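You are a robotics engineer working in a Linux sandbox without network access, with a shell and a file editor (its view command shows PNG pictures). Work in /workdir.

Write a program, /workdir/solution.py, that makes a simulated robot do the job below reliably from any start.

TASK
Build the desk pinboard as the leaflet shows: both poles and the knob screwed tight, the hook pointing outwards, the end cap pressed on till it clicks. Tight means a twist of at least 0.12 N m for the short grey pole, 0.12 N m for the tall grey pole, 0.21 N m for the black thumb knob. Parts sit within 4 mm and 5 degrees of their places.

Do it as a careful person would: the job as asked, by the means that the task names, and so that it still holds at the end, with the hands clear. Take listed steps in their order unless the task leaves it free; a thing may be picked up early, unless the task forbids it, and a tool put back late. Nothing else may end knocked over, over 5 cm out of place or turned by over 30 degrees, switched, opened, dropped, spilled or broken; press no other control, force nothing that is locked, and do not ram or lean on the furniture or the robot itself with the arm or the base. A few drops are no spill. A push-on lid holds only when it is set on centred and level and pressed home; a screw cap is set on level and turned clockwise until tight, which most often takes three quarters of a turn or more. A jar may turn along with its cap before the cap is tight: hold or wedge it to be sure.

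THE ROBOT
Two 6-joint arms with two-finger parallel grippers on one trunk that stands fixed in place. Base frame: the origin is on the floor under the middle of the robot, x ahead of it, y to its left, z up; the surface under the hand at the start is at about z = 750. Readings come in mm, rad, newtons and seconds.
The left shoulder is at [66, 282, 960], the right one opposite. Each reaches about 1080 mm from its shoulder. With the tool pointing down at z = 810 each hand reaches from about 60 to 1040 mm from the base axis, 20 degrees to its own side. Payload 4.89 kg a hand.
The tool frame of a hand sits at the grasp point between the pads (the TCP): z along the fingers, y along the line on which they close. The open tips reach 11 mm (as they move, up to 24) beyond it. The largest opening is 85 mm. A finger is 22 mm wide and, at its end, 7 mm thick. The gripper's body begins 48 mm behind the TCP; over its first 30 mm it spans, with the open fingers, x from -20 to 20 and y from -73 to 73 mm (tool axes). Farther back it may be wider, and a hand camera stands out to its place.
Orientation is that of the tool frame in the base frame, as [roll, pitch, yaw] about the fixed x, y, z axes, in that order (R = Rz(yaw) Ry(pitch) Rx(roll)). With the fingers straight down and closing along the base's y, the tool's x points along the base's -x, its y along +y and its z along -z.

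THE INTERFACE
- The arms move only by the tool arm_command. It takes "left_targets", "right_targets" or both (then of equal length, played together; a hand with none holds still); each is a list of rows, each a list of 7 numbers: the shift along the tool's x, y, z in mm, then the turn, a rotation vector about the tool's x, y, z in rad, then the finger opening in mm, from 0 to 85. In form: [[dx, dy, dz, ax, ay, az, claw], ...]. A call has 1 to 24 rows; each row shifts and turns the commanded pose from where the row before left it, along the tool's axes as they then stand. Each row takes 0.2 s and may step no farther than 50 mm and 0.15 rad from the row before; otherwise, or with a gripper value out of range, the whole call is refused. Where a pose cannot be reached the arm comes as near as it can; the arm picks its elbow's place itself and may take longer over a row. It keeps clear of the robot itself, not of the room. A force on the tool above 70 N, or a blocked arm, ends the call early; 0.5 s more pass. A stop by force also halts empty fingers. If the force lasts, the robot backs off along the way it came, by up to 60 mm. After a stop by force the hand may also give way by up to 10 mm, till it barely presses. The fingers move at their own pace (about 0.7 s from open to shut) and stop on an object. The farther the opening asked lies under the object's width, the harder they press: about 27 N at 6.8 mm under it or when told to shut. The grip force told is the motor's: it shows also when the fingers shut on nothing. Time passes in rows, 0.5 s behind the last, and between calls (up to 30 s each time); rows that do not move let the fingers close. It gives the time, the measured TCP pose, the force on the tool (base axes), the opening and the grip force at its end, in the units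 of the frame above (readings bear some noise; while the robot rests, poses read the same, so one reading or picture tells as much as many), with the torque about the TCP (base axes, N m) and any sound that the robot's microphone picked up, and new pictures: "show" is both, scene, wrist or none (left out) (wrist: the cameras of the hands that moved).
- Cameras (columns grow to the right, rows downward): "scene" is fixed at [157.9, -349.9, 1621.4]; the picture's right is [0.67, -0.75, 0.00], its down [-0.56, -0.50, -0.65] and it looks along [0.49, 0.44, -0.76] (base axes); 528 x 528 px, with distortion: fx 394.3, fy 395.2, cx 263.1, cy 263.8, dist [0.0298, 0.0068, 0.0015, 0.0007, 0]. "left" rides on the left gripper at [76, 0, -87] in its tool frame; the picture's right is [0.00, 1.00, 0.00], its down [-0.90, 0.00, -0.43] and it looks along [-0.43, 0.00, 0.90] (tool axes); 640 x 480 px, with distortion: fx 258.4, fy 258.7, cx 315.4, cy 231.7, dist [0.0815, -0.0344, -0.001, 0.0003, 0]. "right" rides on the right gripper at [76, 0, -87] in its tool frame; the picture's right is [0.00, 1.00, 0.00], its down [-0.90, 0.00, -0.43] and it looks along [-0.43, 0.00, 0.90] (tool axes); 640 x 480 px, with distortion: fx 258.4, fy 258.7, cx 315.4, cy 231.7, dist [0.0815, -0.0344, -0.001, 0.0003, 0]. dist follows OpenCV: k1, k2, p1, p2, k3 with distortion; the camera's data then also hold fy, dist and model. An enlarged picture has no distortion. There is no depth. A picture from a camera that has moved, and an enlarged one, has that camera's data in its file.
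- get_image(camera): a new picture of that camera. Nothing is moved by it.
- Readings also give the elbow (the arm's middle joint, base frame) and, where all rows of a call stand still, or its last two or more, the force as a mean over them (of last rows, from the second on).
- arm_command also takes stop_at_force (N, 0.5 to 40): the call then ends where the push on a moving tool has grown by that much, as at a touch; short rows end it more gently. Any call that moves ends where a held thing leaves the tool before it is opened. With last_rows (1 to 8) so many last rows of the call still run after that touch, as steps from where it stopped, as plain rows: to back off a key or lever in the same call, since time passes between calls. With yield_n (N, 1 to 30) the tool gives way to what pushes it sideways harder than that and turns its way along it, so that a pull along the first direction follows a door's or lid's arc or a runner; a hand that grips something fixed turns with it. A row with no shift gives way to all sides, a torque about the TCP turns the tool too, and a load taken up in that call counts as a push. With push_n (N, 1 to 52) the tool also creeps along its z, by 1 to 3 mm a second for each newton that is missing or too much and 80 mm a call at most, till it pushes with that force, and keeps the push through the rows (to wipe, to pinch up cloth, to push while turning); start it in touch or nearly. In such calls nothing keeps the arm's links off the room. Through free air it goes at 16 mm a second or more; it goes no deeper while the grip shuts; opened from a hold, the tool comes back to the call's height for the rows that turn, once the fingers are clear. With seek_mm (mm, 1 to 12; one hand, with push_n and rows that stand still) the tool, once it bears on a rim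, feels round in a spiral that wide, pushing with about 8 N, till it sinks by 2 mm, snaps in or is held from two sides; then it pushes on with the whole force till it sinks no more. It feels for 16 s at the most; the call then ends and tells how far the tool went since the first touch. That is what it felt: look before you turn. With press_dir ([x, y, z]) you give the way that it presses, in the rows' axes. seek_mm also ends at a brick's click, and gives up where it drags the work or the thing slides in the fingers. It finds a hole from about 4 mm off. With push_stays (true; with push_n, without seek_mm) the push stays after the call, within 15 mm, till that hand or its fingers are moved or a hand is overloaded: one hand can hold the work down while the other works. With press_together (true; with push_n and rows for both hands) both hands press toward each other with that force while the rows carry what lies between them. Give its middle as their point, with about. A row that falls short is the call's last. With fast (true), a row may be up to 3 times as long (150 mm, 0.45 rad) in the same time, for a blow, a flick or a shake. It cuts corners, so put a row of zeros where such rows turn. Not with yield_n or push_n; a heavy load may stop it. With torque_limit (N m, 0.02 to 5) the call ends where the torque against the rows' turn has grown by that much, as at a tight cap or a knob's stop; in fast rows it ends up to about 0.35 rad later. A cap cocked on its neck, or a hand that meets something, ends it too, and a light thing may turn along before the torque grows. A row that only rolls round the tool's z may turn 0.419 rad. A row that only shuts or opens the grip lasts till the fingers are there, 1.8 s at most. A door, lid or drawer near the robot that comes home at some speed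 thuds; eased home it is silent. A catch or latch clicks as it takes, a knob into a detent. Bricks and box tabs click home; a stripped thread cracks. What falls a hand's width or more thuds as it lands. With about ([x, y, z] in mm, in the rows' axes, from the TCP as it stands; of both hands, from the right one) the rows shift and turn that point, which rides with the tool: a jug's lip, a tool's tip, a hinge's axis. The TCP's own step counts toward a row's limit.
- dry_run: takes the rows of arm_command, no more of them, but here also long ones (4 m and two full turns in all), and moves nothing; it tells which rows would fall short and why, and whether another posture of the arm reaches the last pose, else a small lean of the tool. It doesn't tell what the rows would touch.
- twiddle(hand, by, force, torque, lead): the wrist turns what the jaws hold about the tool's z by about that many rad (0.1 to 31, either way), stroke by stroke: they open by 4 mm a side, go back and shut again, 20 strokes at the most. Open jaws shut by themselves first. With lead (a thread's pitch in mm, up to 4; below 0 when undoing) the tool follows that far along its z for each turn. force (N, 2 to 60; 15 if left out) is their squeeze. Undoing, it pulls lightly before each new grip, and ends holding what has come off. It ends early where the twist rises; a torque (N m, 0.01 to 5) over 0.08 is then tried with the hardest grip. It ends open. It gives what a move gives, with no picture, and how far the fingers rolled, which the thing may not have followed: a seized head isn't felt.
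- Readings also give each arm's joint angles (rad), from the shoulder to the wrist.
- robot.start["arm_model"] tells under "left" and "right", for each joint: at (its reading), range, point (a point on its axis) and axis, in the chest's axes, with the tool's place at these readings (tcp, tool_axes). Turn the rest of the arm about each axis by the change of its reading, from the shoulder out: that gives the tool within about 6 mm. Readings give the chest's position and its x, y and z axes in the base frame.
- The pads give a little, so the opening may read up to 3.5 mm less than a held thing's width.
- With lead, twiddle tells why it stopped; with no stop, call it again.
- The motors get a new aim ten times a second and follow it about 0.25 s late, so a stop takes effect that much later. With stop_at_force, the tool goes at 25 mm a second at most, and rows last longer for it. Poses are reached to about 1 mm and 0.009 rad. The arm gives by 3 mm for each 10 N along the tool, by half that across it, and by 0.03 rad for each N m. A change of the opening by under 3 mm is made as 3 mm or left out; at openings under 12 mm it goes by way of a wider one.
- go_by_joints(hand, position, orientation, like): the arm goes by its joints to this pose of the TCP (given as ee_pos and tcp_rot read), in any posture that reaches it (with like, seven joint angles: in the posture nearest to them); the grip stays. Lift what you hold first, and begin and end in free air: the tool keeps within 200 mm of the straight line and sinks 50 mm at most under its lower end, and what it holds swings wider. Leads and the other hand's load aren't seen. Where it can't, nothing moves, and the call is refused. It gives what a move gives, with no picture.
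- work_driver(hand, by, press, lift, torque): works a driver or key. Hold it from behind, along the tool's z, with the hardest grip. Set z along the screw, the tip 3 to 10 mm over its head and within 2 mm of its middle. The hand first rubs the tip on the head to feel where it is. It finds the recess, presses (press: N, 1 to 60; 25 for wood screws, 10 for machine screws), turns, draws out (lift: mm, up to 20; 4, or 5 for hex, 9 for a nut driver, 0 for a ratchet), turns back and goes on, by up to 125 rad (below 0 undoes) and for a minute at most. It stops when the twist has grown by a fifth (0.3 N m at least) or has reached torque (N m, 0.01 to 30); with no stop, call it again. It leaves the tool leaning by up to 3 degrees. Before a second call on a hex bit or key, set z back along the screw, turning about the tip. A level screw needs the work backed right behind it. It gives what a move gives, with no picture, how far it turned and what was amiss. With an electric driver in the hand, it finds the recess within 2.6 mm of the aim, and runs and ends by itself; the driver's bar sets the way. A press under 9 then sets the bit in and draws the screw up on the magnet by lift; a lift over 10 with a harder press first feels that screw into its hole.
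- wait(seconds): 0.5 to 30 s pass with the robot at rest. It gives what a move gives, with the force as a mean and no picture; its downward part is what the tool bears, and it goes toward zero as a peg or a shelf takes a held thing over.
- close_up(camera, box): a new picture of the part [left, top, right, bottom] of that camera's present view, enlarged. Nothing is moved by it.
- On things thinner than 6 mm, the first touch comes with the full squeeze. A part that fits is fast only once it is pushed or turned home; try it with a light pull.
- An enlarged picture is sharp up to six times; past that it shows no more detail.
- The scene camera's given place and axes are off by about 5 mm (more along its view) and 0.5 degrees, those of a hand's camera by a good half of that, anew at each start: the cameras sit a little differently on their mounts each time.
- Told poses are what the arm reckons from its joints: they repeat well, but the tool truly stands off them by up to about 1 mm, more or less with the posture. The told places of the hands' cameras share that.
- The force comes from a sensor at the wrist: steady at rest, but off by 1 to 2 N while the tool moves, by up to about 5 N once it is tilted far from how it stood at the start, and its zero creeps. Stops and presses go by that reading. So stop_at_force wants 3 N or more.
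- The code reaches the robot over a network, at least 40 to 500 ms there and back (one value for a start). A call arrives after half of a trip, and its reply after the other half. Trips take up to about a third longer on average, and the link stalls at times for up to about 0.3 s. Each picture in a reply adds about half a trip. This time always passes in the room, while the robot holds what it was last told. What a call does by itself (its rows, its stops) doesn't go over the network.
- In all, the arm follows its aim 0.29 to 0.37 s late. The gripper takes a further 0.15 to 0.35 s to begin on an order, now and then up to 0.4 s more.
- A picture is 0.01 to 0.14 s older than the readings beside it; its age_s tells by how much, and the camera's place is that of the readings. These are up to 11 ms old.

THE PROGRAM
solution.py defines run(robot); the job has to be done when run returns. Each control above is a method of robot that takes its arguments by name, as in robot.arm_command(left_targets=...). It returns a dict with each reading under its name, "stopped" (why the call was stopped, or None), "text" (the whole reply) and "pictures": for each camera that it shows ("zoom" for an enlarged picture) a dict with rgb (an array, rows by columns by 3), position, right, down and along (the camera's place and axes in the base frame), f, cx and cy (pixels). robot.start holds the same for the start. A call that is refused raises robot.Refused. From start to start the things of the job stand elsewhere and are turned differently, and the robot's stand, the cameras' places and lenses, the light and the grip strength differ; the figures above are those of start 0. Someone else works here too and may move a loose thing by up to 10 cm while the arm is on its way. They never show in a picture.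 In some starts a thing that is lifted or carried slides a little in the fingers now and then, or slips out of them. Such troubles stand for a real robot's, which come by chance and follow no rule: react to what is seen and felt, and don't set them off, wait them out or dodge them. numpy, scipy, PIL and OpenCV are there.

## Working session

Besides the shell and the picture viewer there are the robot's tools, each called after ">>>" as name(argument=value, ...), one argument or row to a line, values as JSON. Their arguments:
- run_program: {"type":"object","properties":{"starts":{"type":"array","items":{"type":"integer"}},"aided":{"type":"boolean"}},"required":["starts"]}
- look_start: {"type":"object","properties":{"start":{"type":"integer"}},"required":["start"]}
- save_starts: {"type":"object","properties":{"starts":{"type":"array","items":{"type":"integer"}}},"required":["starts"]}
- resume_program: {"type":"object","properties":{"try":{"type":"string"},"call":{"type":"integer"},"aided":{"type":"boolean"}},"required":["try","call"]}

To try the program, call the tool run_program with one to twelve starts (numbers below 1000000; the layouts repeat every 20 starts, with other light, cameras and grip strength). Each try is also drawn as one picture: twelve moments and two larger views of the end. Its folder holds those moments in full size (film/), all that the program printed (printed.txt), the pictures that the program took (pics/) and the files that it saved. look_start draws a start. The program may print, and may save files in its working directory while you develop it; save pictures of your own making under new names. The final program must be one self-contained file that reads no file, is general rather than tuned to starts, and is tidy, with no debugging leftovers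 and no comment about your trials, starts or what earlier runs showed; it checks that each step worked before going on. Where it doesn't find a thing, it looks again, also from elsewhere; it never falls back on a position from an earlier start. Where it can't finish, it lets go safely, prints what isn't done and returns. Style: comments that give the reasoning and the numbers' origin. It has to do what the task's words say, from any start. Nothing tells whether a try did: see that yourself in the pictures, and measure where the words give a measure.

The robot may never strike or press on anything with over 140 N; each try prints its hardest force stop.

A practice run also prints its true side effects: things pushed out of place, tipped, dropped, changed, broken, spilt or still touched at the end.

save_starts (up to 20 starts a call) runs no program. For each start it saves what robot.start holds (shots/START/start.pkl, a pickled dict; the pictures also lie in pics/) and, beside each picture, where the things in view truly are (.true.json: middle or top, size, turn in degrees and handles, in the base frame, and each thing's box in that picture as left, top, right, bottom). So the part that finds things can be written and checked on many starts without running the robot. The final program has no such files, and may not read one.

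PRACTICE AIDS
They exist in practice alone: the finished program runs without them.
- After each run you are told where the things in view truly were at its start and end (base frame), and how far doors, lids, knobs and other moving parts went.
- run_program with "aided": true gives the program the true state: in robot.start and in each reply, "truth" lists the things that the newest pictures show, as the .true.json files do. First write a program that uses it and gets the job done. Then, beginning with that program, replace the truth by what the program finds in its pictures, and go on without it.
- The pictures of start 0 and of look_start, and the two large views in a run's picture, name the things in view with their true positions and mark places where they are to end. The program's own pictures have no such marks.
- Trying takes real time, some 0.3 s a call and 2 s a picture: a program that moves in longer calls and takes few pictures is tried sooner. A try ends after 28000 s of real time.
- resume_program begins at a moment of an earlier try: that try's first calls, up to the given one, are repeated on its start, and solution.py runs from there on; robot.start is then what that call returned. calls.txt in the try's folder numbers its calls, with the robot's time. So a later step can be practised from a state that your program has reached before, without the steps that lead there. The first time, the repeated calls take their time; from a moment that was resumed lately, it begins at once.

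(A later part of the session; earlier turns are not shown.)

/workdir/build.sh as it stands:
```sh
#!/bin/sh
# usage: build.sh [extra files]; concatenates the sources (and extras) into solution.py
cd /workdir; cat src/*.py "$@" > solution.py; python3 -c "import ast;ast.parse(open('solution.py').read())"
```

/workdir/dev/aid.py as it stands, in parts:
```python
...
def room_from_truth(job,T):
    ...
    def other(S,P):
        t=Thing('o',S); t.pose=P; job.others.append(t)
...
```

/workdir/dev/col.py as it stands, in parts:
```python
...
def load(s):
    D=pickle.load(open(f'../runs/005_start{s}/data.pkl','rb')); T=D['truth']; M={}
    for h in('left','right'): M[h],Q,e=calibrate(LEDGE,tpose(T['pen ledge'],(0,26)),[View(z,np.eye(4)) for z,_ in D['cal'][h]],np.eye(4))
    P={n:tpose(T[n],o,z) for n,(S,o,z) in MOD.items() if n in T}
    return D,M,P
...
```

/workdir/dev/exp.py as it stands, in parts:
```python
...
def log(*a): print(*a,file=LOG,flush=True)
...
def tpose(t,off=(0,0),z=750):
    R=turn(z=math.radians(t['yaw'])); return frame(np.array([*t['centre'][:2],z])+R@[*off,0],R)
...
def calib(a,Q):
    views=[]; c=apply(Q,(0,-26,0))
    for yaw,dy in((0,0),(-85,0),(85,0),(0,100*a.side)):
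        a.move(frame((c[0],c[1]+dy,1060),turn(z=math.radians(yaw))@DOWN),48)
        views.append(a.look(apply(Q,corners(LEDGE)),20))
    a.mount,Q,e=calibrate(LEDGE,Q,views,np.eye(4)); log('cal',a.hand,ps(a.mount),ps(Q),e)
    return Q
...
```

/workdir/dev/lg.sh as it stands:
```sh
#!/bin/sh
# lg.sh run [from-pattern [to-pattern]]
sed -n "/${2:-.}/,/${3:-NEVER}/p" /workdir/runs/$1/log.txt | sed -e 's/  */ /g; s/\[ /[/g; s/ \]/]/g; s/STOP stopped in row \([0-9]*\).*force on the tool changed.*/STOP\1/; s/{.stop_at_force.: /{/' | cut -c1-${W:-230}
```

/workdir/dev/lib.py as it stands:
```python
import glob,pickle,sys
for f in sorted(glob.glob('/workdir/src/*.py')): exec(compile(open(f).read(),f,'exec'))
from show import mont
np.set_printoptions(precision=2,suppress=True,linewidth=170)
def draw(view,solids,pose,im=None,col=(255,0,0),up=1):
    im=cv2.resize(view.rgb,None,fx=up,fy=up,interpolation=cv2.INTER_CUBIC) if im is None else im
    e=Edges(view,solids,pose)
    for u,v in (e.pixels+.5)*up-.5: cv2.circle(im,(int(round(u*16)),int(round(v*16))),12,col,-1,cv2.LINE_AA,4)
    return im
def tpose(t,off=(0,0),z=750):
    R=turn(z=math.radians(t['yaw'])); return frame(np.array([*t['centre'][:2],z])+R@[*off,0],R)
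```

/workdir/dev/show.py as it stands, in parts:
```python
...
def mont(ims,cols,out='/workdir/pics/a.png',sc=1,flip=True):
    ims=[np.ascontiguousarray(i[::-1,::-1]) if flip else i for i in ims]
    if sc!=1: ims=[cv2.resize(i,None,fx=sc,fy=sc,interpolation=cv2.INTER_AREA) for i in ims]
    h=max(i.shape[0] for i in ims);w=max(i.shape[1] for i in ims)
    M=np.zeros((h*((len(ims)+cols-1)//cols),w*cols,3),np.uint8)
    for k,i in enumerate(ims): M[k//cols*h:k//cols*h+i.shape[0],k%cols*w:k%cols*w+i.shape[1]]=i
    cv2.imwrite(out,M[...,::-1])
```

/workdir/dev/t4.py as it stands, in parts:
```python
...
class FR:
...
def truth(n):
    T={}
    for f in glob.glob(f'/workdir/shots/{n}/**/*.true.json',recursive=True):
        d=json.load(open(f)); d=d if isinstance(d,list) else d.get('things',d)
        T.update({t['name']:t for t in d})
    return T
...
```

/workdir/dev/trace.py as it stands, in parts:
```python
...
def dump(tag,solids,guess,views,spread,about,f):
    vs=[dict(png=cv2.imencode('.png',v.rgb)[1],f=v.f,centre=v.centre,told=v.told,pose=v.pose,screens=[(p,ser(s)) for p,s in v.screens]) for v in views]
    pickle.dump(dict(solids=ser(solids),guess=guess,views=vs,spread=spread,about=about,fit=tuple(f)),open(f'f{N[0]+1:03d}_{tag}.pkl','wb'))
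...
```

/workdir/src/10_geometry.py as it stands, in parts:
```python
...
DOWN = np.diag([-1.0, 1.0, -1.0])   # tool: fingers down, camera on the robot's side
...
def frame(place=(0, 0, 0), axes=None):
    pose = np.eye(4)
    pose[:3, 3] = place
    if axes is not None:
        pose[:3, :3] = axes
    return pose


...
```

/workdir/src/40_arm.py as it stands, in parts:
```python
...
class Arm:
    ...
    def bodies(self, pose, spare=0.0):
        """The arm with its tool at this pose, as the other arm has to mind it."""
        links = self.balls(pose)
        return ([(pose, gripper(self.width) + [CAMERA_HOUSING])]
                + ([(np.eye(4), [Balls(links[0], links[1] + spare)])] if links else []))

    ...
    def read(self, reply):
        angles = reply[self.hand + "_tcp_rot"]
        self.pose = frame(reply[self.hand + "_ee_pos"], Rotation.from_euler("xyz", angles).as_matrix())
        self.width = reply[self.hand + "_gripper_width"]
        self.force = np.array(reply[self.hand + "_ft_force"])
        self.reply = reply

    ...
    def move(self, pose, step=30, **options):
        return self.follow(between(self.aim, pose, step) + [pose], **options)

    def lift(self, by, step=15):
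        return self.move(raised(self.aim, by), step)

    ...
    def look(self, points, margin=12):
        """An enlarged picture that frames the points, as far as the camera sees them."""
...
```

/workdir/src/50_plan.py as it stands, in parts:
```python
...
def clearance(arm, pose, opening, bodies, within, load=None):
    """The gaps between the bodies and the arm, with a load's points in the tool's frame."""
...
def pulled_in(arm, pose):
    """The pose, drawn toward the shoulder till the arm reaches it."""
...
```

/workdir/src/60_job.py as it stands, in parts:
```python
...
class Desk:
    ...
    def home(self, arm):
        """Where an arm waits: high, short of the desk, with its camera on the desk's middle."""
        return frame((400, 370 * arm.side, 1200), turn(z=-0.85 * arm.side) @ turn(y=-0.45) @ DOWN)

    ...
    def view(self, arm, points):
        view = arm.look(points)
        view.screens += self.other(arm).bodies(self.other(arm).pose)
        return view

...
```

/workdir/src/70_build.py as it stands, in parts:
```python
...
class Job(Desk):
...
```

View /workdir/pics/a.png

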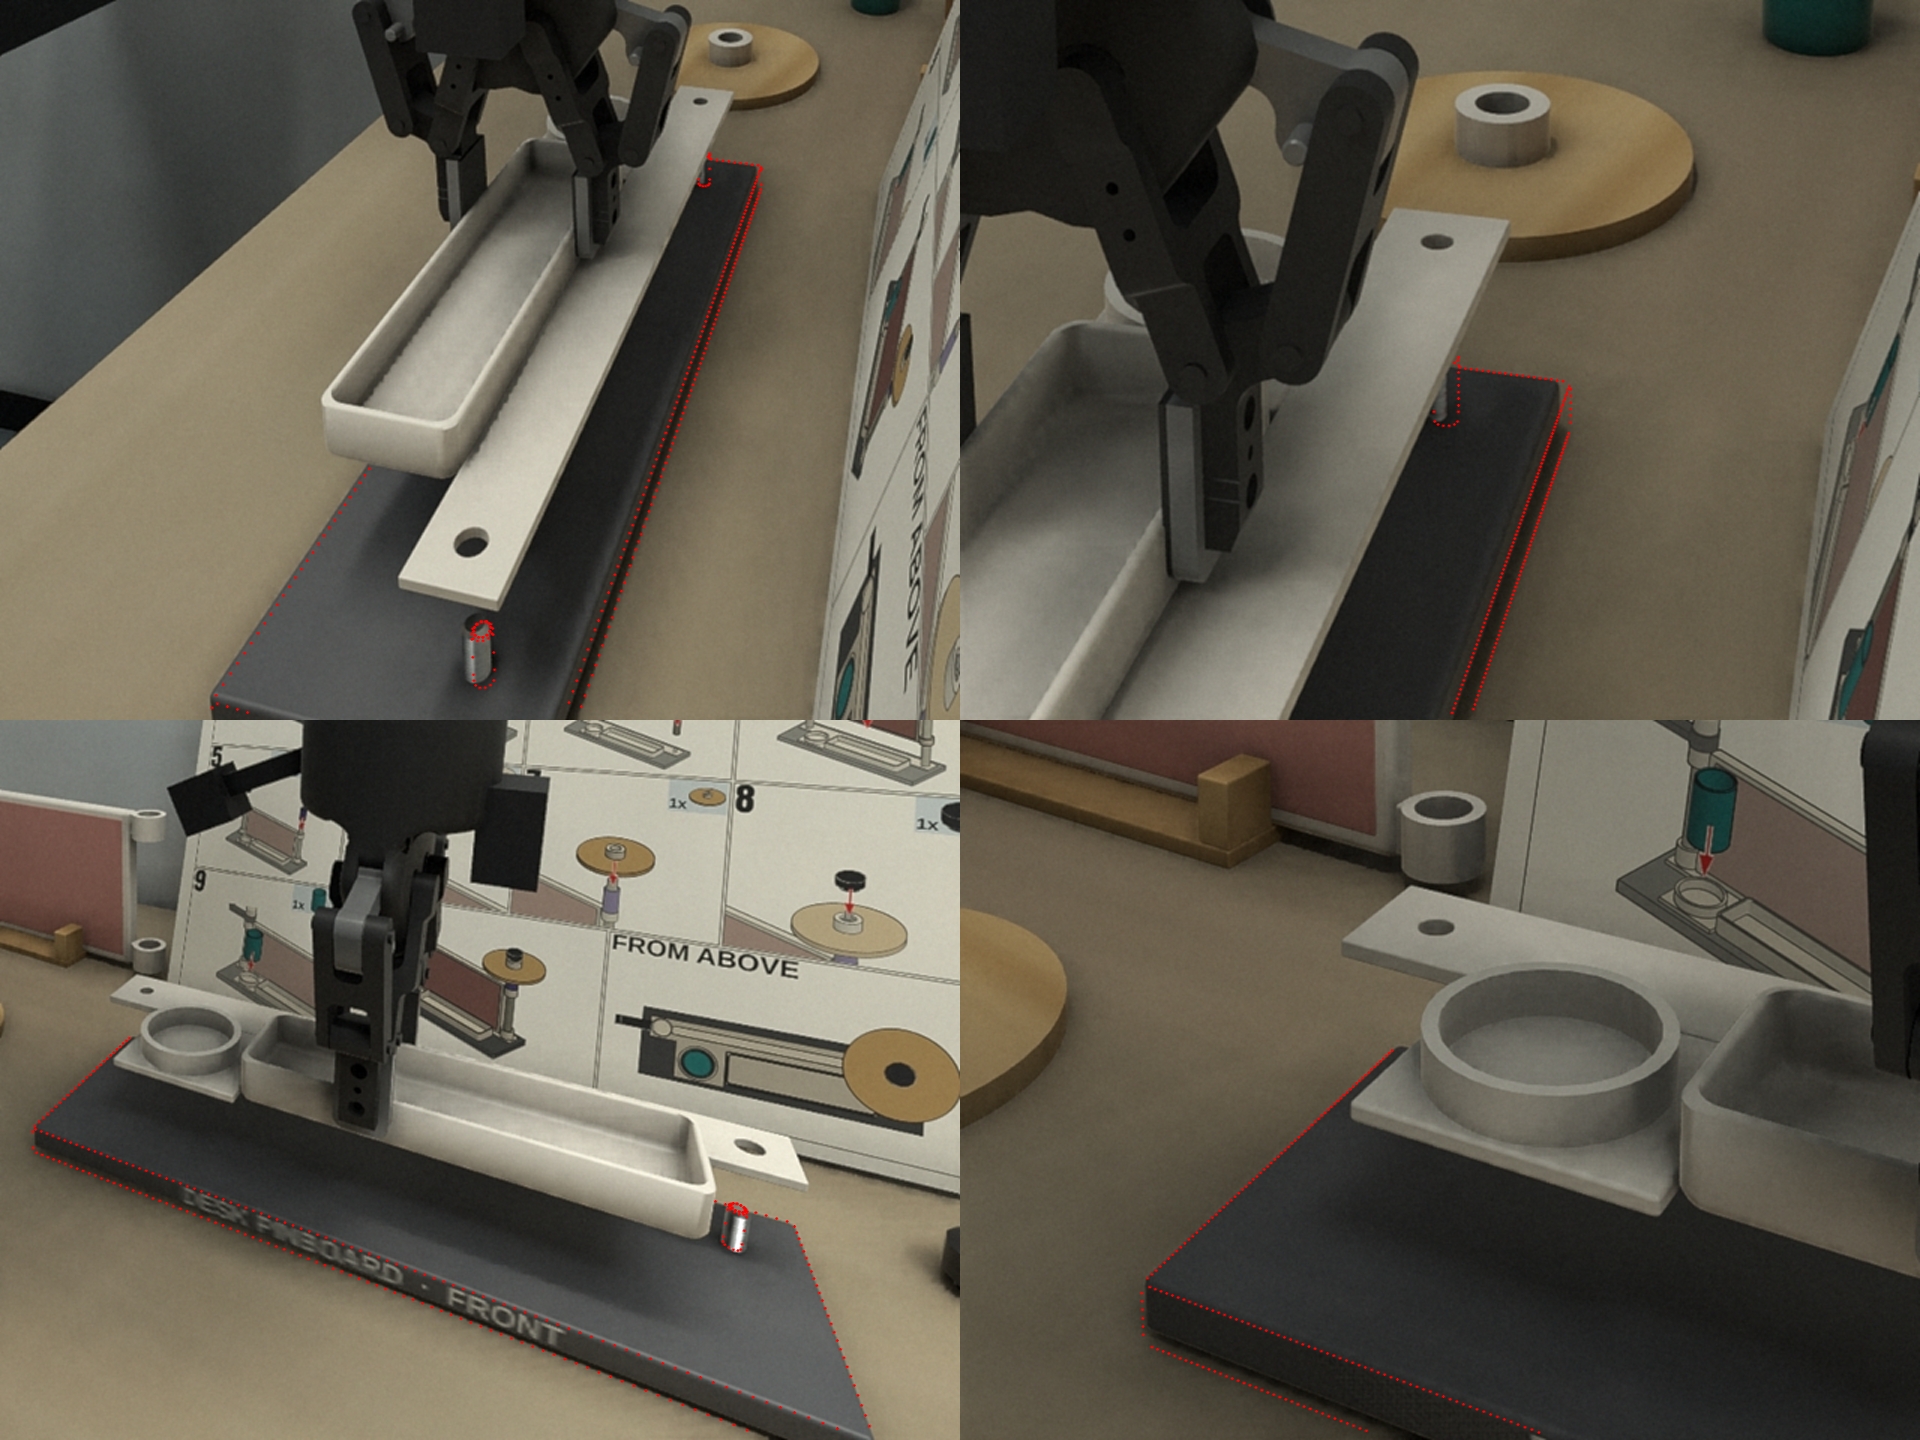

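```bash
cd /workdir && for r in 9 5 10; do echo == $r; W=250 sh dev/lg.sh 026_start$r '===== knob' '===== cup' | grep -v "fit v" ; grep twiddle runs/026_start$r/calls.txt; done; head -c 1500 shots/0/pics/*scene*.true.json
```

```text
== 9
===== knob
 choose knob: right Hold(x=0, y=0, floor=4, width=31, heading=0) lean 0 roll 0.09 (0.7s)
 [shut] t1173 p[502.3 -396.5 776.5] F[1.1 0.8 1.1] T[-0.12 0.13 0.03] w31.9 
 lookouts left [-288. 77. 177.] [114. 198. 138.] (0.7s)
 SIGHT rel [0.76 -0.63 39.21] r[-0.28 -0.67 104.76] (1.2s)
 SIGHT rel [0.29 0.52 39.19] r[-0.01 -0.58 104.76] (1.2s)
 SIGHT rel [-0.02 -0.21 39.29] r[-0.47 0.24 104.76] (1.1s)
 w [0.34 0.1 39.3] F[1.1 1.1 1.1] T[-0.15 0.15 0.03]
 w [-0.06 -0.1 12.3] F[1. 0.3 1.2] T[-0.05 0.13 0.03]
 w [-0.16 -0.29 11.3] F[0.9 0.6 0.7] T[-0.11 0.11 0.04]
 w [0.04 -0.1 9.1] F[0.8 1.2 0.6] T[-0.18 0.09 0.03]
 [right n6 {6} miss8.1] t1237 p[686.2 -88.8 988.2] F[0.4 1. 1.1] T[-0.19 0.11 0.05] w31.9 rel [0.09 -0.28 6.1] r[-1.01 0.07 104.76] STOP3
 [screwed] t1414 p[684.7 -89.1 981.8] F[1. 0.7 0.6] T[-0.1 0.13 0.02] w54.0 
 lookouts right [0. -228. 138.] [-220. 59. 138.] (0.5s)
 SIGHT rel [-0.42 -0.36 0.69] r[0.2 0. 0.] (0.8s)
===== cup
102 275.4 s twiddle
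103 322.4 s twiddle
145 473.8 s twiddle
146 528.4 s twiddle
489 1308.3 s twiddle
490 1373.4 s twiddle
491 1411.9 s twiddle
== 5
===== knob
 choose knob: right Hold(x=0, y=0, floor=4, width=31, heading=0) lean 0 roll 0.10 (1.1s)
 [shut] t1059 p[569.9 -160.2 777.] F[0.2 -0.7 1.] T[0.11 0.05 0.] w31.7 
 lookouts left [-288. 77. 177.] [114. 198. 138.] (0.7s)
 SIGHT rel [1.69 -0.45 39.65] r[0.8 -0.76 104.81] (1.3s)
 SIGHT rel [-0.1 0.27 39.77] r[-0.37 -0.05 104.76] (1.1s)
 w [-0.3 0.07 40.07] F[0.4 0.2 -0.7] T[-0.01 0.06 0.]
 w [-0.19 0.03 13.66] F[1. -1. 3.9] T[-0.04 0.05 0.]
 SIGHT rel [-0.34 -0.86 20.5] r[-0.58 -0.24 104.76] (1.1s)
 SIGHT rel [0.57 4.33 20.55] r[0.6 -0.7 104.75] (1.2s)
 SIGHT rel [-1.96 -4.07 19.64] r[-1.74 2.32 104.81] (1.1s)
 w [-0.46 -0.17 19.54] F[0.3 0.4 0.3] T[-0.06 0.04 0.02]
 w [-0.36 0.13 12.34] F[0.4 -0.2 0.5] T[0.03 0.07 0.01]
 w [-0.36 0.23 10.74] F[0.5 -0.5 0.3] T[0.08 0.07 0.03]
 w [-0.22 0.3 9.13] F[0.6 -0.9 0.4] T[0.13 0.03 0.01]
 [right n6 {6} miss7.1] t1140 p[672.9 -60.3 988.9] F[0.7 0. 1.3] T[-0.05 0.02 -0.01] w31.7 rel [-0.07 0.41 5.13] r[-1.8 2.03 104.81] STOP4
 [screwed] t1316 p[672.5 -59.7 985.] F[0.2 -0.6 0.4] T[0.08 0.03 0.01] w53.3 
 lookouts right [0. -228. 138.] [-220. 59. 138.] (0.5s)
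 SIGHT rel [-0.06 1.2 -0.94] r[0.63 -0.28 0.] (0.9s)
===== cup
101 249.1 s twiddle
102 296.8 s twiddle
144 441.9 s twiddle
145 488.6 s twiddle
489 1211.1 s twiddle
490 1276.7 s twiddle
491 1313.8 s twiddle
== 10
===== knob
 choose knob: right Hold(x=0, y=0, floor=4, width=31, heading=0) lean 0 roll 0.02 (1.0s)
 [shut] t988 p[737.2 -187.5 778.3] F[-0.5 0.1 1.2] T[0.02 -0.1 -0.02] w31.6 
 lookouts left [-258. 149. 177.] [-310. -310. 422.] (0.8s)
 SIGHT rel [-0.56 0.67 39.26] r[0.54 0.77 -60.2] (1.0s)
 SIGHT rel [0.73 -0.55 38.89] r[-0.1 -0.36 -60.2] (0.9s)
 w [0.73 -0.55 38.89] F[-0.2 -0.1 0.] T[0.02 -0.03 -0.02]
 w [0.63 -0.25 13.09] F[-0.6 -0.7 2.8] T[0. 0.01 -0.02]
 w [0.35 -0.03 10.79] F[-0.7 -0.8 -0.2] T[-0.01 -0.03 -0.02]
 w [0.23 -0.16 10.29] F[-2.6 -2. 1.5] T[-0.01 0.05 -0.03]
 [right n6 {6} miss8.0] t1026 p[622.8 206.8 990.] F[-1.1 -0.4 1.] T[-0.05 -0.09 -0.02] w31.6 rel [-0.07 -0.19 5.99] r[-0.15 -0.33 -60.21] STOP4
 [screwed] t1204 p[621.2 206.6 983.8] F[0. -0.5 0.6] T[0.08 0. -0.02] w53.3 
 lookouts left [-220. 59. 138.] [-0. -228. 138.] (0.6s)
 SIGHT rel [0.53 0.61 -1.57] r[-0.25 -0.54 0.] (1.0s)
===== cup
115 240.2 s twiddle
116 286.7 s twiddle
159 427.7 s twiddle
160 474.6 s twiddle
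506 1098.3 s twiddle
507 1165.5 s twiddle
508 1201.7 s twiddle
{"time_s": 0.0, "things": [{"name": "pinboard base", "centre": [666.0, -25.0, 765.0], "size": [320.0, 100.0, 31.0], "yaw": -89.0, "tilt": 0, "foot_top_z": [750.0, 781.0], "box": [246, 266, 367, 359]}, {"name": "pen ledge", "centre": [519.0, 93.0, 760.0], "size": [300.0, 82.0, 20.0], "yaw": -87.0, "tilt": 0, "foot_top_z": [750.0, 770.0], "box": [189, 281, 287, 355]}, {"name": "pink felt panel", "centre": [776.0, 353.0, 816.0], "size": [295.0, 25.0, 120.0], "yaw": -89.0, "tilt": 0, "foot_top_z": [756.0, 876.0], "box": [194, 172, 267, 245]}, {"name": "headset hook", "centre": [889.0, 271.0, 761.0], "size": [74.0, 27.0, 22.0], "yaw": 86.0, "tilt": 0, "foot_top_z": [750.0, 772.0], "box": [265, 207, 283, 223]}, {"name": "purple spacer", "centre": [492.0, -196.0, 772.0], "size": [24.0, 24.0, 45.0], "yaw": 110.0, "tilt": 0, "foot_top_z": [750.0, 795.0], "box": [310, 388, 323, 407]}, {"name": "small maple shelf", "centre": [565.0, 354.0, 761.0], "size": [120.0, 120.0, 23.0], "yaw": -70.0, "tilt": 0, "foot_top_z": [750.0, 773.0], "box": [159, 243, 201, 276]}, {"name": "teal pen cup", "centre": [641.0, 504.0, 781.0], "size": [40.0, 40.0, 62.0], "yaw": -143.0, "tilt": 0, "foot_top_z": [750.0, 812.0], "box": [158, 205, 174, 227]}, {"name": "short grey pole", "centre": [654.0, -265.0, 828.0], "size": [16.0, 16.0, 145.0], "yaw": -85.0, "tilt": 0, "foot_top_z": [756.0, 901.0], "box": [379, 335, 400, 367]}, {"name": "tall grey pole", "centre": [660.0, -328.0, 857.0], "size": [16.0, 16.0, 202.
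```

```bash
cd /workdir && cat dev/show.py dev/col.py | head -60
cd dev; python3 - <<'E'
from lib import *
d=pickle.load(open('/workdir/runs/005_start3/data.pkl','rb'))
print(type(d), d.keys() if isinstance(d,dict) else len(d))
x=d[0] if isinstance(d,list) else None
if x is not None:
    for e in d: print(type(e), [ (k if not isinstance(k,dict) else list(k)[:3]) if not isinstance(k,list) else len(k) for k in e])
E
```

```text
import numpy as np,cv2
def mont(ims,cols,out='/workdir/pics/a.png',sc=1,flip=True):
    ims=[np.ascontiguousarray(i[::-1,::-1]) if flip else i for i in ims]
    if sc!=1: ims=[cv2.resize(i,None,fx=sc,fy=sc,interpolation=cv2.INTER_AREA) for i in ims]
    h=max(i.shape[0] for i in ims);w=max(i.shape[1] for i in ims)
    M=np.zeros((h*((len(ims)+cols-1)//cols),w*cols,3),np.uint8)
    for k,i in enumerate(ims): M[k//cols*h:k//cols*h+i.shape[0],k%cols*w:k%cols*w+i.shape[1]]=i
    cv2.imwrite(out,M[...,::-1])
from lib import *
MOD={'pinboard base':(BASE,(0,23.3),750),'pen ledge':(LEDGE,(0,26),750),'short grey pole':(pole(145,32),(0,0),756),'tall grey pole':(pole(187,32),(0,0),756),
'pink felt panel':(PANEL,(0,0),756),'purple spacer':(SPACER,(0,0),750),'headset hook':(HOOK,(23.3,0),750),'cream end cap':(CAP,(0,0),750),'small maple shelf':(SHELF,(0,0),750),
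'black thumb knob':(KNOB,(0,0),750),'teal pen cup':(CUP,(0,0),750),'pole block':([Box((-60,60),(-30,30),(0,36),'wood')],(0,0),750),
'board wiper':([Box((-50,50),(-20,20),(15,21),'blue')],(0,0),750),'panel rest':([Box((-74,74),(-26,26),(0,6),'wood')],(0,0),750)}
def load(s):
    D=pickle.load(open(f'../runs/005_start{s}/data.pkl','rb')); T=D['truth']; M={}
    for h in('left','right'): M[h],Q,e=calibrate(LEDGE,tpose(T['pen ledge'],(0,26)),[View(z,np.eye(4)) for z,_ in D['cal'][h]],np.eye(4))
    P={n:tpose(T[n],o,z) for n,(S,o,z) in MOD.items() if n in T}
    return D,M,P
if __name__=='__main__':
  rng=np.random.default_rng(0); out={}
  for s in range(10):
    D,M,P=load(s)
    for h,z in D['survey']:
        v=View(z,M[h]); v.screens=[(v.told@inverse(frame((76,0,-87),np.array([[0,1,0],[-.902,0,-.431],[-.431,0,.902]]).T)),gripper(85))]
        im=np.log(cv2.GaussianBlur(v.rgb.astype(np.float32),(0,0),1)+8)
        F=np.dstack([im[...,1],im[...,0]-im[...,1],im[...,2]-im[...,1]])
        w=np.array(D['truth']['board wiper']['centre'])
        G=np.c_[rng.uniform(w[0]-100,w[0]+210,3000),rng.uniform(w[1]+40,w[1]+1050,3000),np.full(3000,750)]
        bodies=[(P[n],MOD[n][0]) for n in P]
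        G=G[v.shows(G)&~hidden(G,v.eye,bodies)]
        if len(G)<50: continue
        tab=sample(F,v.project(G)[None])[0]; ref=np.median(tab,0)
        out.setdefault('table',[]).append(tab[:300]-ref); out.setdefault('ref',[]).append(ref[None])
        for n in P:
            for so in MOD[n][0]:
                if not so.colour: continue
                Q=rng.uniform(so.low,so.high,(600,3)); Q=Q[so.distance(Q)<-1.2]; Q=apply(P[n],Q)
                if not len(Q): continue
                Q=Q[v.shows(Q)&~hidden(Q,v.eye,[(P[m],MOD[m][0]) for m in P if m!=n])]
                if len(Q)<10: continue
                near=np.argsort(np.linalg.norm(G-Q.mean(0),axis=1))[:60]
                r=ref.copy(); r[0]=np.median(tab[near,0])
                out.setdefault(n+' '+so.colour,[]).append(sample(F,v.project(Q[:100])[None])[0]-r)
  for k,v in out.items():
    a=np.vstack(v); m=np.array([np.median(x,0) for x in v])
    print(f'{k:26s}',*[f'{c}{np.percentile(a[:,i],[3,25,50,75,97])}' for i,c in enumerate('Lab')])
<class 'dict'> dict_keys(['survey', 'cal', 'truth'])
```

```bash
cd /workdir/dev; python3 - <<'E'
from lib import *
ims=[]
for s in (0,3,6):
    d=pickle.load(open(f'/workdir/runs/005_start{s}/data.pkl','rb'))
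    ims+= [np.asarray(z['rgb']) for h,z in d['survey']]
    sc=cv2.imread(f'/workdir/shots/{s}/pics/000_scene.png')[::-1,::-1,::-1]
    ims.append(cv2.resize(sc,(480,480)))
mont(ims,5,sc=0.62)
E
cat ../tab.py | head -20
```

```text
import json,pickle,glob,numpy as np
T={}
for i in range(20):
    d={}
    for c in ['scene','left','right']:
        for t in json.load(open(f'shots/{i}/pics/000_{c}.true.json'))['things']:
            d[t['name']]=t
    T[i]=d
names=sorted({n for d in T.values() for n in d})
for n in names:
    if any('yaw' not in T[i][n] for i in T if n in T[i]):
        print(n,[T[i][n] for i in T if n in T[i]][:2]); continue
    print(n, {tuple(T[i][n].get('size',())) for i in T if n in T[i]})
    print('   ',' '.join(f"{i}:({T[i][n]['centre'][0]:.0f},{T[i][n]['centre'][1]:.0f},{T[i][n]['centre'][2]:.0f},{T[i][n]['yaw']:.0f})" if n in T[i] else f'{i}:--' for i in T))
for i in range(20):
    s=pickle.load(open(f'shots/{i}/start.pkl','rb'))
    print(i,s['left_ee_pos'],s['left_tcp_rot'],s['right_ee_pos'],s['right_tcp_rot'],s['chest position'],[ (round(s['pictures'][c]['f']),s['pictures'][c]['rgb'].shape[:2]) for c in ['scene','left','right']])
```

View /workdir/pics/a.png

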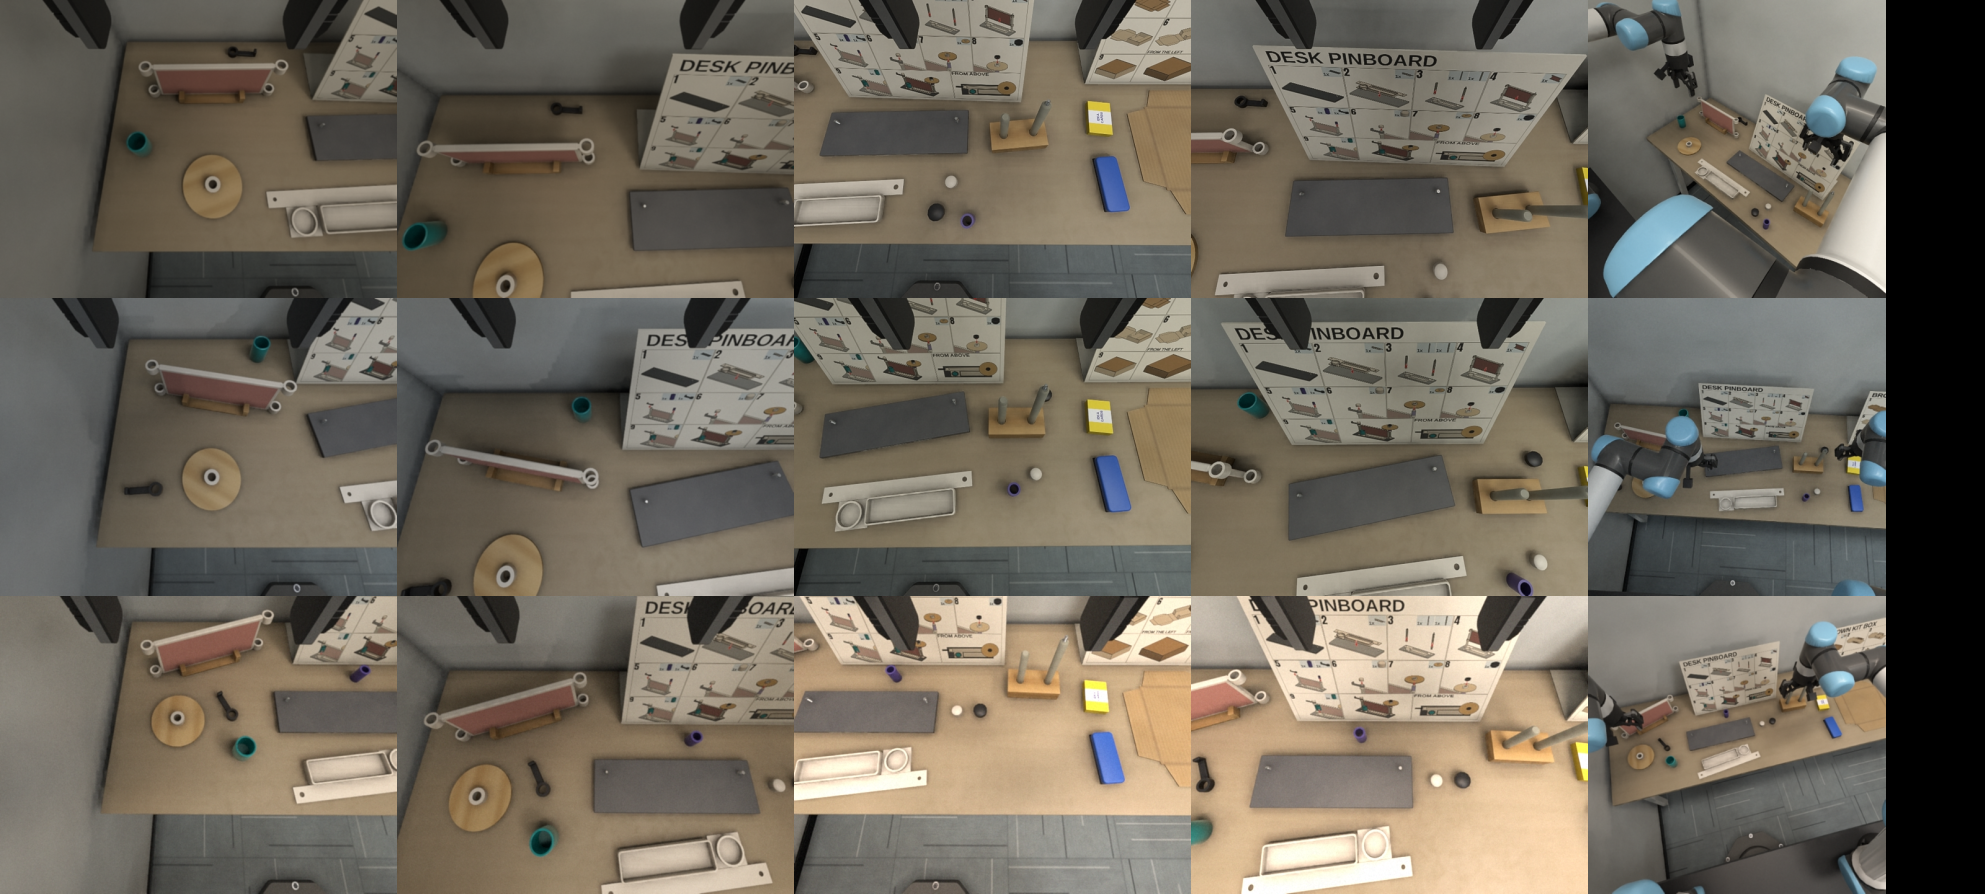

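```bash
cd /workdir; python3 tab.py > /tmp/tab.txt; grep -A1 -E "^(board wiper|pinboard leaflet)" /tmp/tab.txt | cut -c1-700; tail -20 /tmp/tab.txt | cut -c1-200 | head -8; grep -vE "^ |^[0-9]" /tmp/tab.txt | cut -c1-150; cat dev/t4.py
```

```text
board wiper {(105.0, 45.0, 21.0)}
    0:(560,-485,760,4) 1:(460,-385,760,4) 2:(460,-485,760,4) 3:(560,-485,760,4) 4:(660,-385,760,4) 5:(560,-485,760,4) 6:(610,-485,760,4) 7:(660,-485,760,4) 8:(510,-435,760,4) 9:(560,-485,760,4) 10:(560,-485,760,4) 11:(560,-485,760,4) 12:-- 13:(610,-435,760,4) 14:(560,-485,760,4) 15:(610,-385,760,4) 16:(660,-385,760,4) 17:(560,-485,760,4) 18:(610,-385,760,4) 19:(510,-385,760,4)
--
pinboard leaflet {(420.0, 136.0, 290.0)}
    0:(817,-101,895,-92) 1:(759,40,895,-90) 2:(739,-115,895,-90) 3:-- 4:(947,42,895,-94) 5:(845,-133,895,-91) 6:(909,-60,895,-90) 7:-- 8:(809,-10,895,-90) 9:(843,-152,895,-91) 10:(845,-50,895,-89) 11:(835,-135,895,-88) 12:(908,-135,895,-90) 13:(887,34,895,-88) 14:(838,-79,895,-92) 15:-- 16:(904,44,895,-89) 17:(855,-88,895,-92) 18:(909,40,895,-90) 19:(809,40,895,-90)
0 [575.2, 307.6, 1113.7] [-3.141, 0.0, 3.141] [658.6, -239.6, 1082.3] [-3.14, 0.0, 3.141] [-0.1, 0.0, 960.1] [(394, (528, 528)), (258, (480, 640)), (258, (480, 640))]
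1 [670.7, 423.3, 1096.9] [3.141, 0.0, 3.14] [548.0, -116.6, 1108.4] [-3.141, -0.002, 3.142] [0.0, 0.0, 960.1] [(662, (528, 528)), (258, (480, 640)), (258, (480, 640))]
2 [496.1, 261.1, 1081.8] [3.141, 0.0, -3.141] [565.6, -178.7, 1027.2] [3.14, 0.0, 3.142] [-0.1, -0.1, 960.0] [(698, (528, 528)), (258, (480, 640)), (258, (480, 640))]
3 [547.2, 121.8, 1108.1] [-3.142, 0.0, 3.141] [636.3, -403.7, 1021.6] [3.142, 0.002, 3.142] [0.0, 0.1, 960.0] [(632, (528, 528)), (258, (480, 640)), (258, (480, 640))]
4 [718.8, 353.0, 1019.7] [-3.141, 0.0, -3.141] [526.0, -194.6, 1110.0] [3.14, 0.002, 3.14] [-0.1, -0.0, 960.0] [(502, (528, 528)), (258, (480, 640)), (258, (480, 640))]
5 [675.3, 307.3, 1033.1] [3.142, 0.002, 3.142] [578.3, -179.3, 1033.1] [-3.14, -0.001, -3.136] [0.1, -0.0, 960.1] [(481, (528, 528)), (258, (480, 640)), (258, (480, 640))]
6 [656.1, 361.1, 1097.2] [3.141, 0.0, -3.142] [688.8, -260.4, 1027.4] [3.14, 0.0, 3.14] [0.0, -0.0, 959.9] [(413, (528, 528)), (258, (480, 640)), (258, (480, 640))]
7 [520.3, 208.0, 1104.7] [3.14, 0.0, 3.138] [511.5, -231.3, 1025.6] [3.141, 0.0, 3.138] [0.0, -0.0, 959.9] [(423, (528, 528)), (258, (480, 640)), (258, (480, 640))]
black thumb knob {(32.0, 32.0, 21.0)}
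board wiper {(105.0, 45.0, 21.0)}
brown kit box lid flap [{'name': 'brown kit box lid flap', 'centre': [640.0, -582.0, 751.0], 'handles': [[640.0, -567.0, 751.0]], 'moves': 'turns', 'a
cream end cap {(24.0, 24.0, 20.0)}
headset hook {(74.0, 27.0, 22.0)}
kit box leaflet {(420.0, 136.0, 290.0)}
panel rest {(152.0, 56.0, 28.0)}
pen ledge {(300.0, 82.0, 20.0)}
pinboard base {(320.0, 100.0, 31.0)}
pinboard leaflet {(420.0, 136.0, 290.0)}
pink felt panel {(295.0, 25.0, 120.0)}
pole block {(120.0, 60.0, 36.0)}
purple spacer {(24.0, 24.0, 45.0)}
short grey pole {(16.0, 16.0, 145.0)}
small maple shelf {(120.0, 120.0, 23.0)}
tall grey pole {(16.0, 16.0, 202.0)}
teal pen cup {(40.0, 40.0, 62.0)}
yellow card pack {(76.0, 51.0, 20.0)}
from lib import *
import time,json,glob
exec(open('exp.py').read().replace("open('log.txt','w')","sys.stdout")); exec(open('aid.py').read())
class FR:
    def __init__(s,n): s.start=pickle.load(open(f'/workdir/shots/{n}/start.pkl','rb'))
def truth(n):
    T={}
    for f in glob.glob(f'/workdir/shots/{n}/**/*.true.json',recursive=True):
        d=json.load(open(f)); d=d if isinstance(d,list) else d.get('things',d)
        T.update({t['name']:t for t in d})
    return T
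if __name__=='__main__':
  for n in map(int,sys.argv[1:]):
    job=Job(FR(n)); room_from_truth(job,truth(n)); out=[]
    t=time.time()
    for part in job.parts:
        for a in job.arms: a.aim=a.pose=job.home(a); a.part=None
        try:
            arm,hold,grip,start=job.choose(part)
            over=part.gates[0].height+SIGHT
            c2,g=best_spin(arm,part.fits,job.goal(part),grip,over,hold.width+12,job.obstacles(arm,part))
            o=f"{part.name[:5]} {arm.hand[0]}{math.degrees(math.acos(min(1,-grip[2,2]))):.0f}"
            arm.part,arm.in_hand,arm.width=part,inverse(grip),hold.width; w=job.other(arm)
            for gate in part.gates:
                arm.aim=arm.pose=raised(g@grip,gate.height+SIGHT); rim=apply(raised(g,gate.height),gate.point)
                points = rim + np.array(list(product((-9, 9), (-9, 9), (2, SIGHT))))
                L=job.lookouts(w,points,[part],arm.bodies(g@grip))
                for P in L:
                    route(w,P,job.obstacles(w)); w.aim=P
                E=[(P@w.camera)[:3,3] for P in L]; b=[math.degrees(math.atan2(*(rim-e)[1::-1])) for e in E]
                bl=max(hidden(points,e,job.bodies(part)+arm.bodies(arm.aim)).mean() for e in E)
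                o+=f" {abs(b[0]-b[1]):.0f}"+(f"!{bl:.1f}" if bl>.2 else '')
            out.append(o)
        except Setback as e: out.append(part.name+' FAIL '+str(e)[:20])
        for a in job.arms: a.part=None
        part.pose=job.goal(part); job.built.append(part)
    print(n,' | '.join(out),f'{time.time()-t:.0f}s',flush=True)
```

```bash
cd /workdir; cat > dev/s1.py <<'E'

def run(robot):
    job=Desk(robot); out=dict(first=[],stations=[],cal={}); T={t['name']:t for t in robot.start['truth']}
    def keep(a,v):
        T.update({t['name']:t for t in robot.get_image(camera=a.hand)['truth']})
        return dict(hand=a.hand,png=cv2.imencode('.png',v.rgb)[1],f=v.f,centre=v.centre,told=v.told,tool=a.pose,other=job.other(a).pose)
    for a in job.arms:
        a.lift(1220-a.aim[2,3],48); a.move(frame((540,240*a.side,1220),DOWN),48)
    for a in job.arms:
        out['first'].append(keep(a,a.look(np.array([[x,y,750] for x in(300,1200) for y in(-1500,1500)]))))
    w=T['board wiper']['centre']; back,left=w[0]+400,w[1]+1068
    for a in job.arms: a.move(job.home(a),48)
    for a in job.arms:
        ys=(left-230,left-480) if a.side>0 else (left-730,left-980)
        for x,y in((back-330,ys[0]),(back-130,ys[0]),(back-130,ys[1]),(back-330,ys[1])):
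            P=pulled_in(a,frame((x,y,1200),DOWN)); s=a.move(P,48); log(a.hand,x,y,P[:3,3],s)
            out['stations'].append(keep(a,a.look(np.array([[xx,y+d,750] for xx in(back-480,back) for d in(-300,300)]),0)))
        a.move(job.home(a),48)
    Q=tpose(T['pen ledge'],(0,26))
    for a in job.arms:
        Q=calib(a,Q); a.move(job.home(a),48); out['cal'][a.hand]=a.mount
    out['truth']=T; out['root']=[a.root for a in job.arms]
    pickle.dump(out,open('data.pkl','wb'))
E
./build.sh dev/exp.py dev/s1.py; cd dev; python3 - <<'E'
from lib import *
exec(open('t4.py').read().split("if __name__")[0].split('\n',1)[1])
for n in range(20):
    T=truth(n)
    if 'board wiper' not in T: continue
    job=Job(FR(n)); room_from_truth(job,T); w=T['board wiper']['centre']; back,left=w[0]+400,w[1]+1068; o=[]
    for a in job.arms:
        ys=(left-230,left-480) if a.side>0 else (left-730,left-980)
        P=[frame((540,240*a.side,1220),DOWN),job.home(a)]+[pulled_in(a,frame((x,y,1200),DOWN)) for x,y in((back-330,ys[0]),(back-130,ys[0]),(back-130,ys[1]),(back-330,ys[1]))]
        o+=[round(float(min(999,max(-999,clearance(a,p,85,job.bodies()+job.walls,200).min())))) for p in P]
    print(n,o)
E
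```

```text
0 [115, 32, 55, 50, 144, 144, 144, 144, 144, 135, 98, 144]
1 [144, 132, 87, 71, 78, 144, 144, 144, 144, 87, 78, 144]
2 [115, 32, 58, 53, 78, 136, 144, 144, 144, 78, 78, 144]
3 [115, 32, 55, 50, 144, 144, 144, 144, 144, 135, 98, 144]
4 [144, 132, 71, 72, 144, 144, 144, 144, 144, 144, 144, 144]
5 [115, 32, 55, 50, 144, 144, 144, 144, 144, 135, 98, 144]
6 [115, 32, 54, 47, 144, 144, 144, 144, 144, 144, 144, 144]
7 [115, 32, 53, 44, 144, 144, 144, 144, 144, 144, 144, 144]
8 [144, 82, 68, 60, 88, 144, 144, 144, 144, 106, 78, 144]
9 [115, 32, 55, 50, 144, 144, 144, 144, 144, 135, 98, 144]
10 [115, 32, 55, 50, 144, 144, 144, 144, 144, 135, 98, 144]
11 [115, 32, 55, 50, 144, 144, 144, 144, 144, 135, 98, 144]
13 [144, 82, 64, 58, 144, 144, 144, 144, 144, 144, 144, 144]
14 [115, 32, 55, 50, 144, 144, 144, 144, 144, 135, 98, 144]
15 [144, 132, 74, 70, 144, 144, 144, 144, 144, 144, 144, 144]
16 [144, 132, 71, 72, 144, 144, 144, 144, 144, 144, 144, 144]
17 [115, 32, 55, 50, 144, 144, 144, 144, 144, 135, 98, 144]
18 [144, 132, 74, 70, 144, 144, 144, 144, 144, 144, 144, 144]
19 [144, 132, 82, 69, 78, 144, 144, 144, 144, 131, 78, 144]
```

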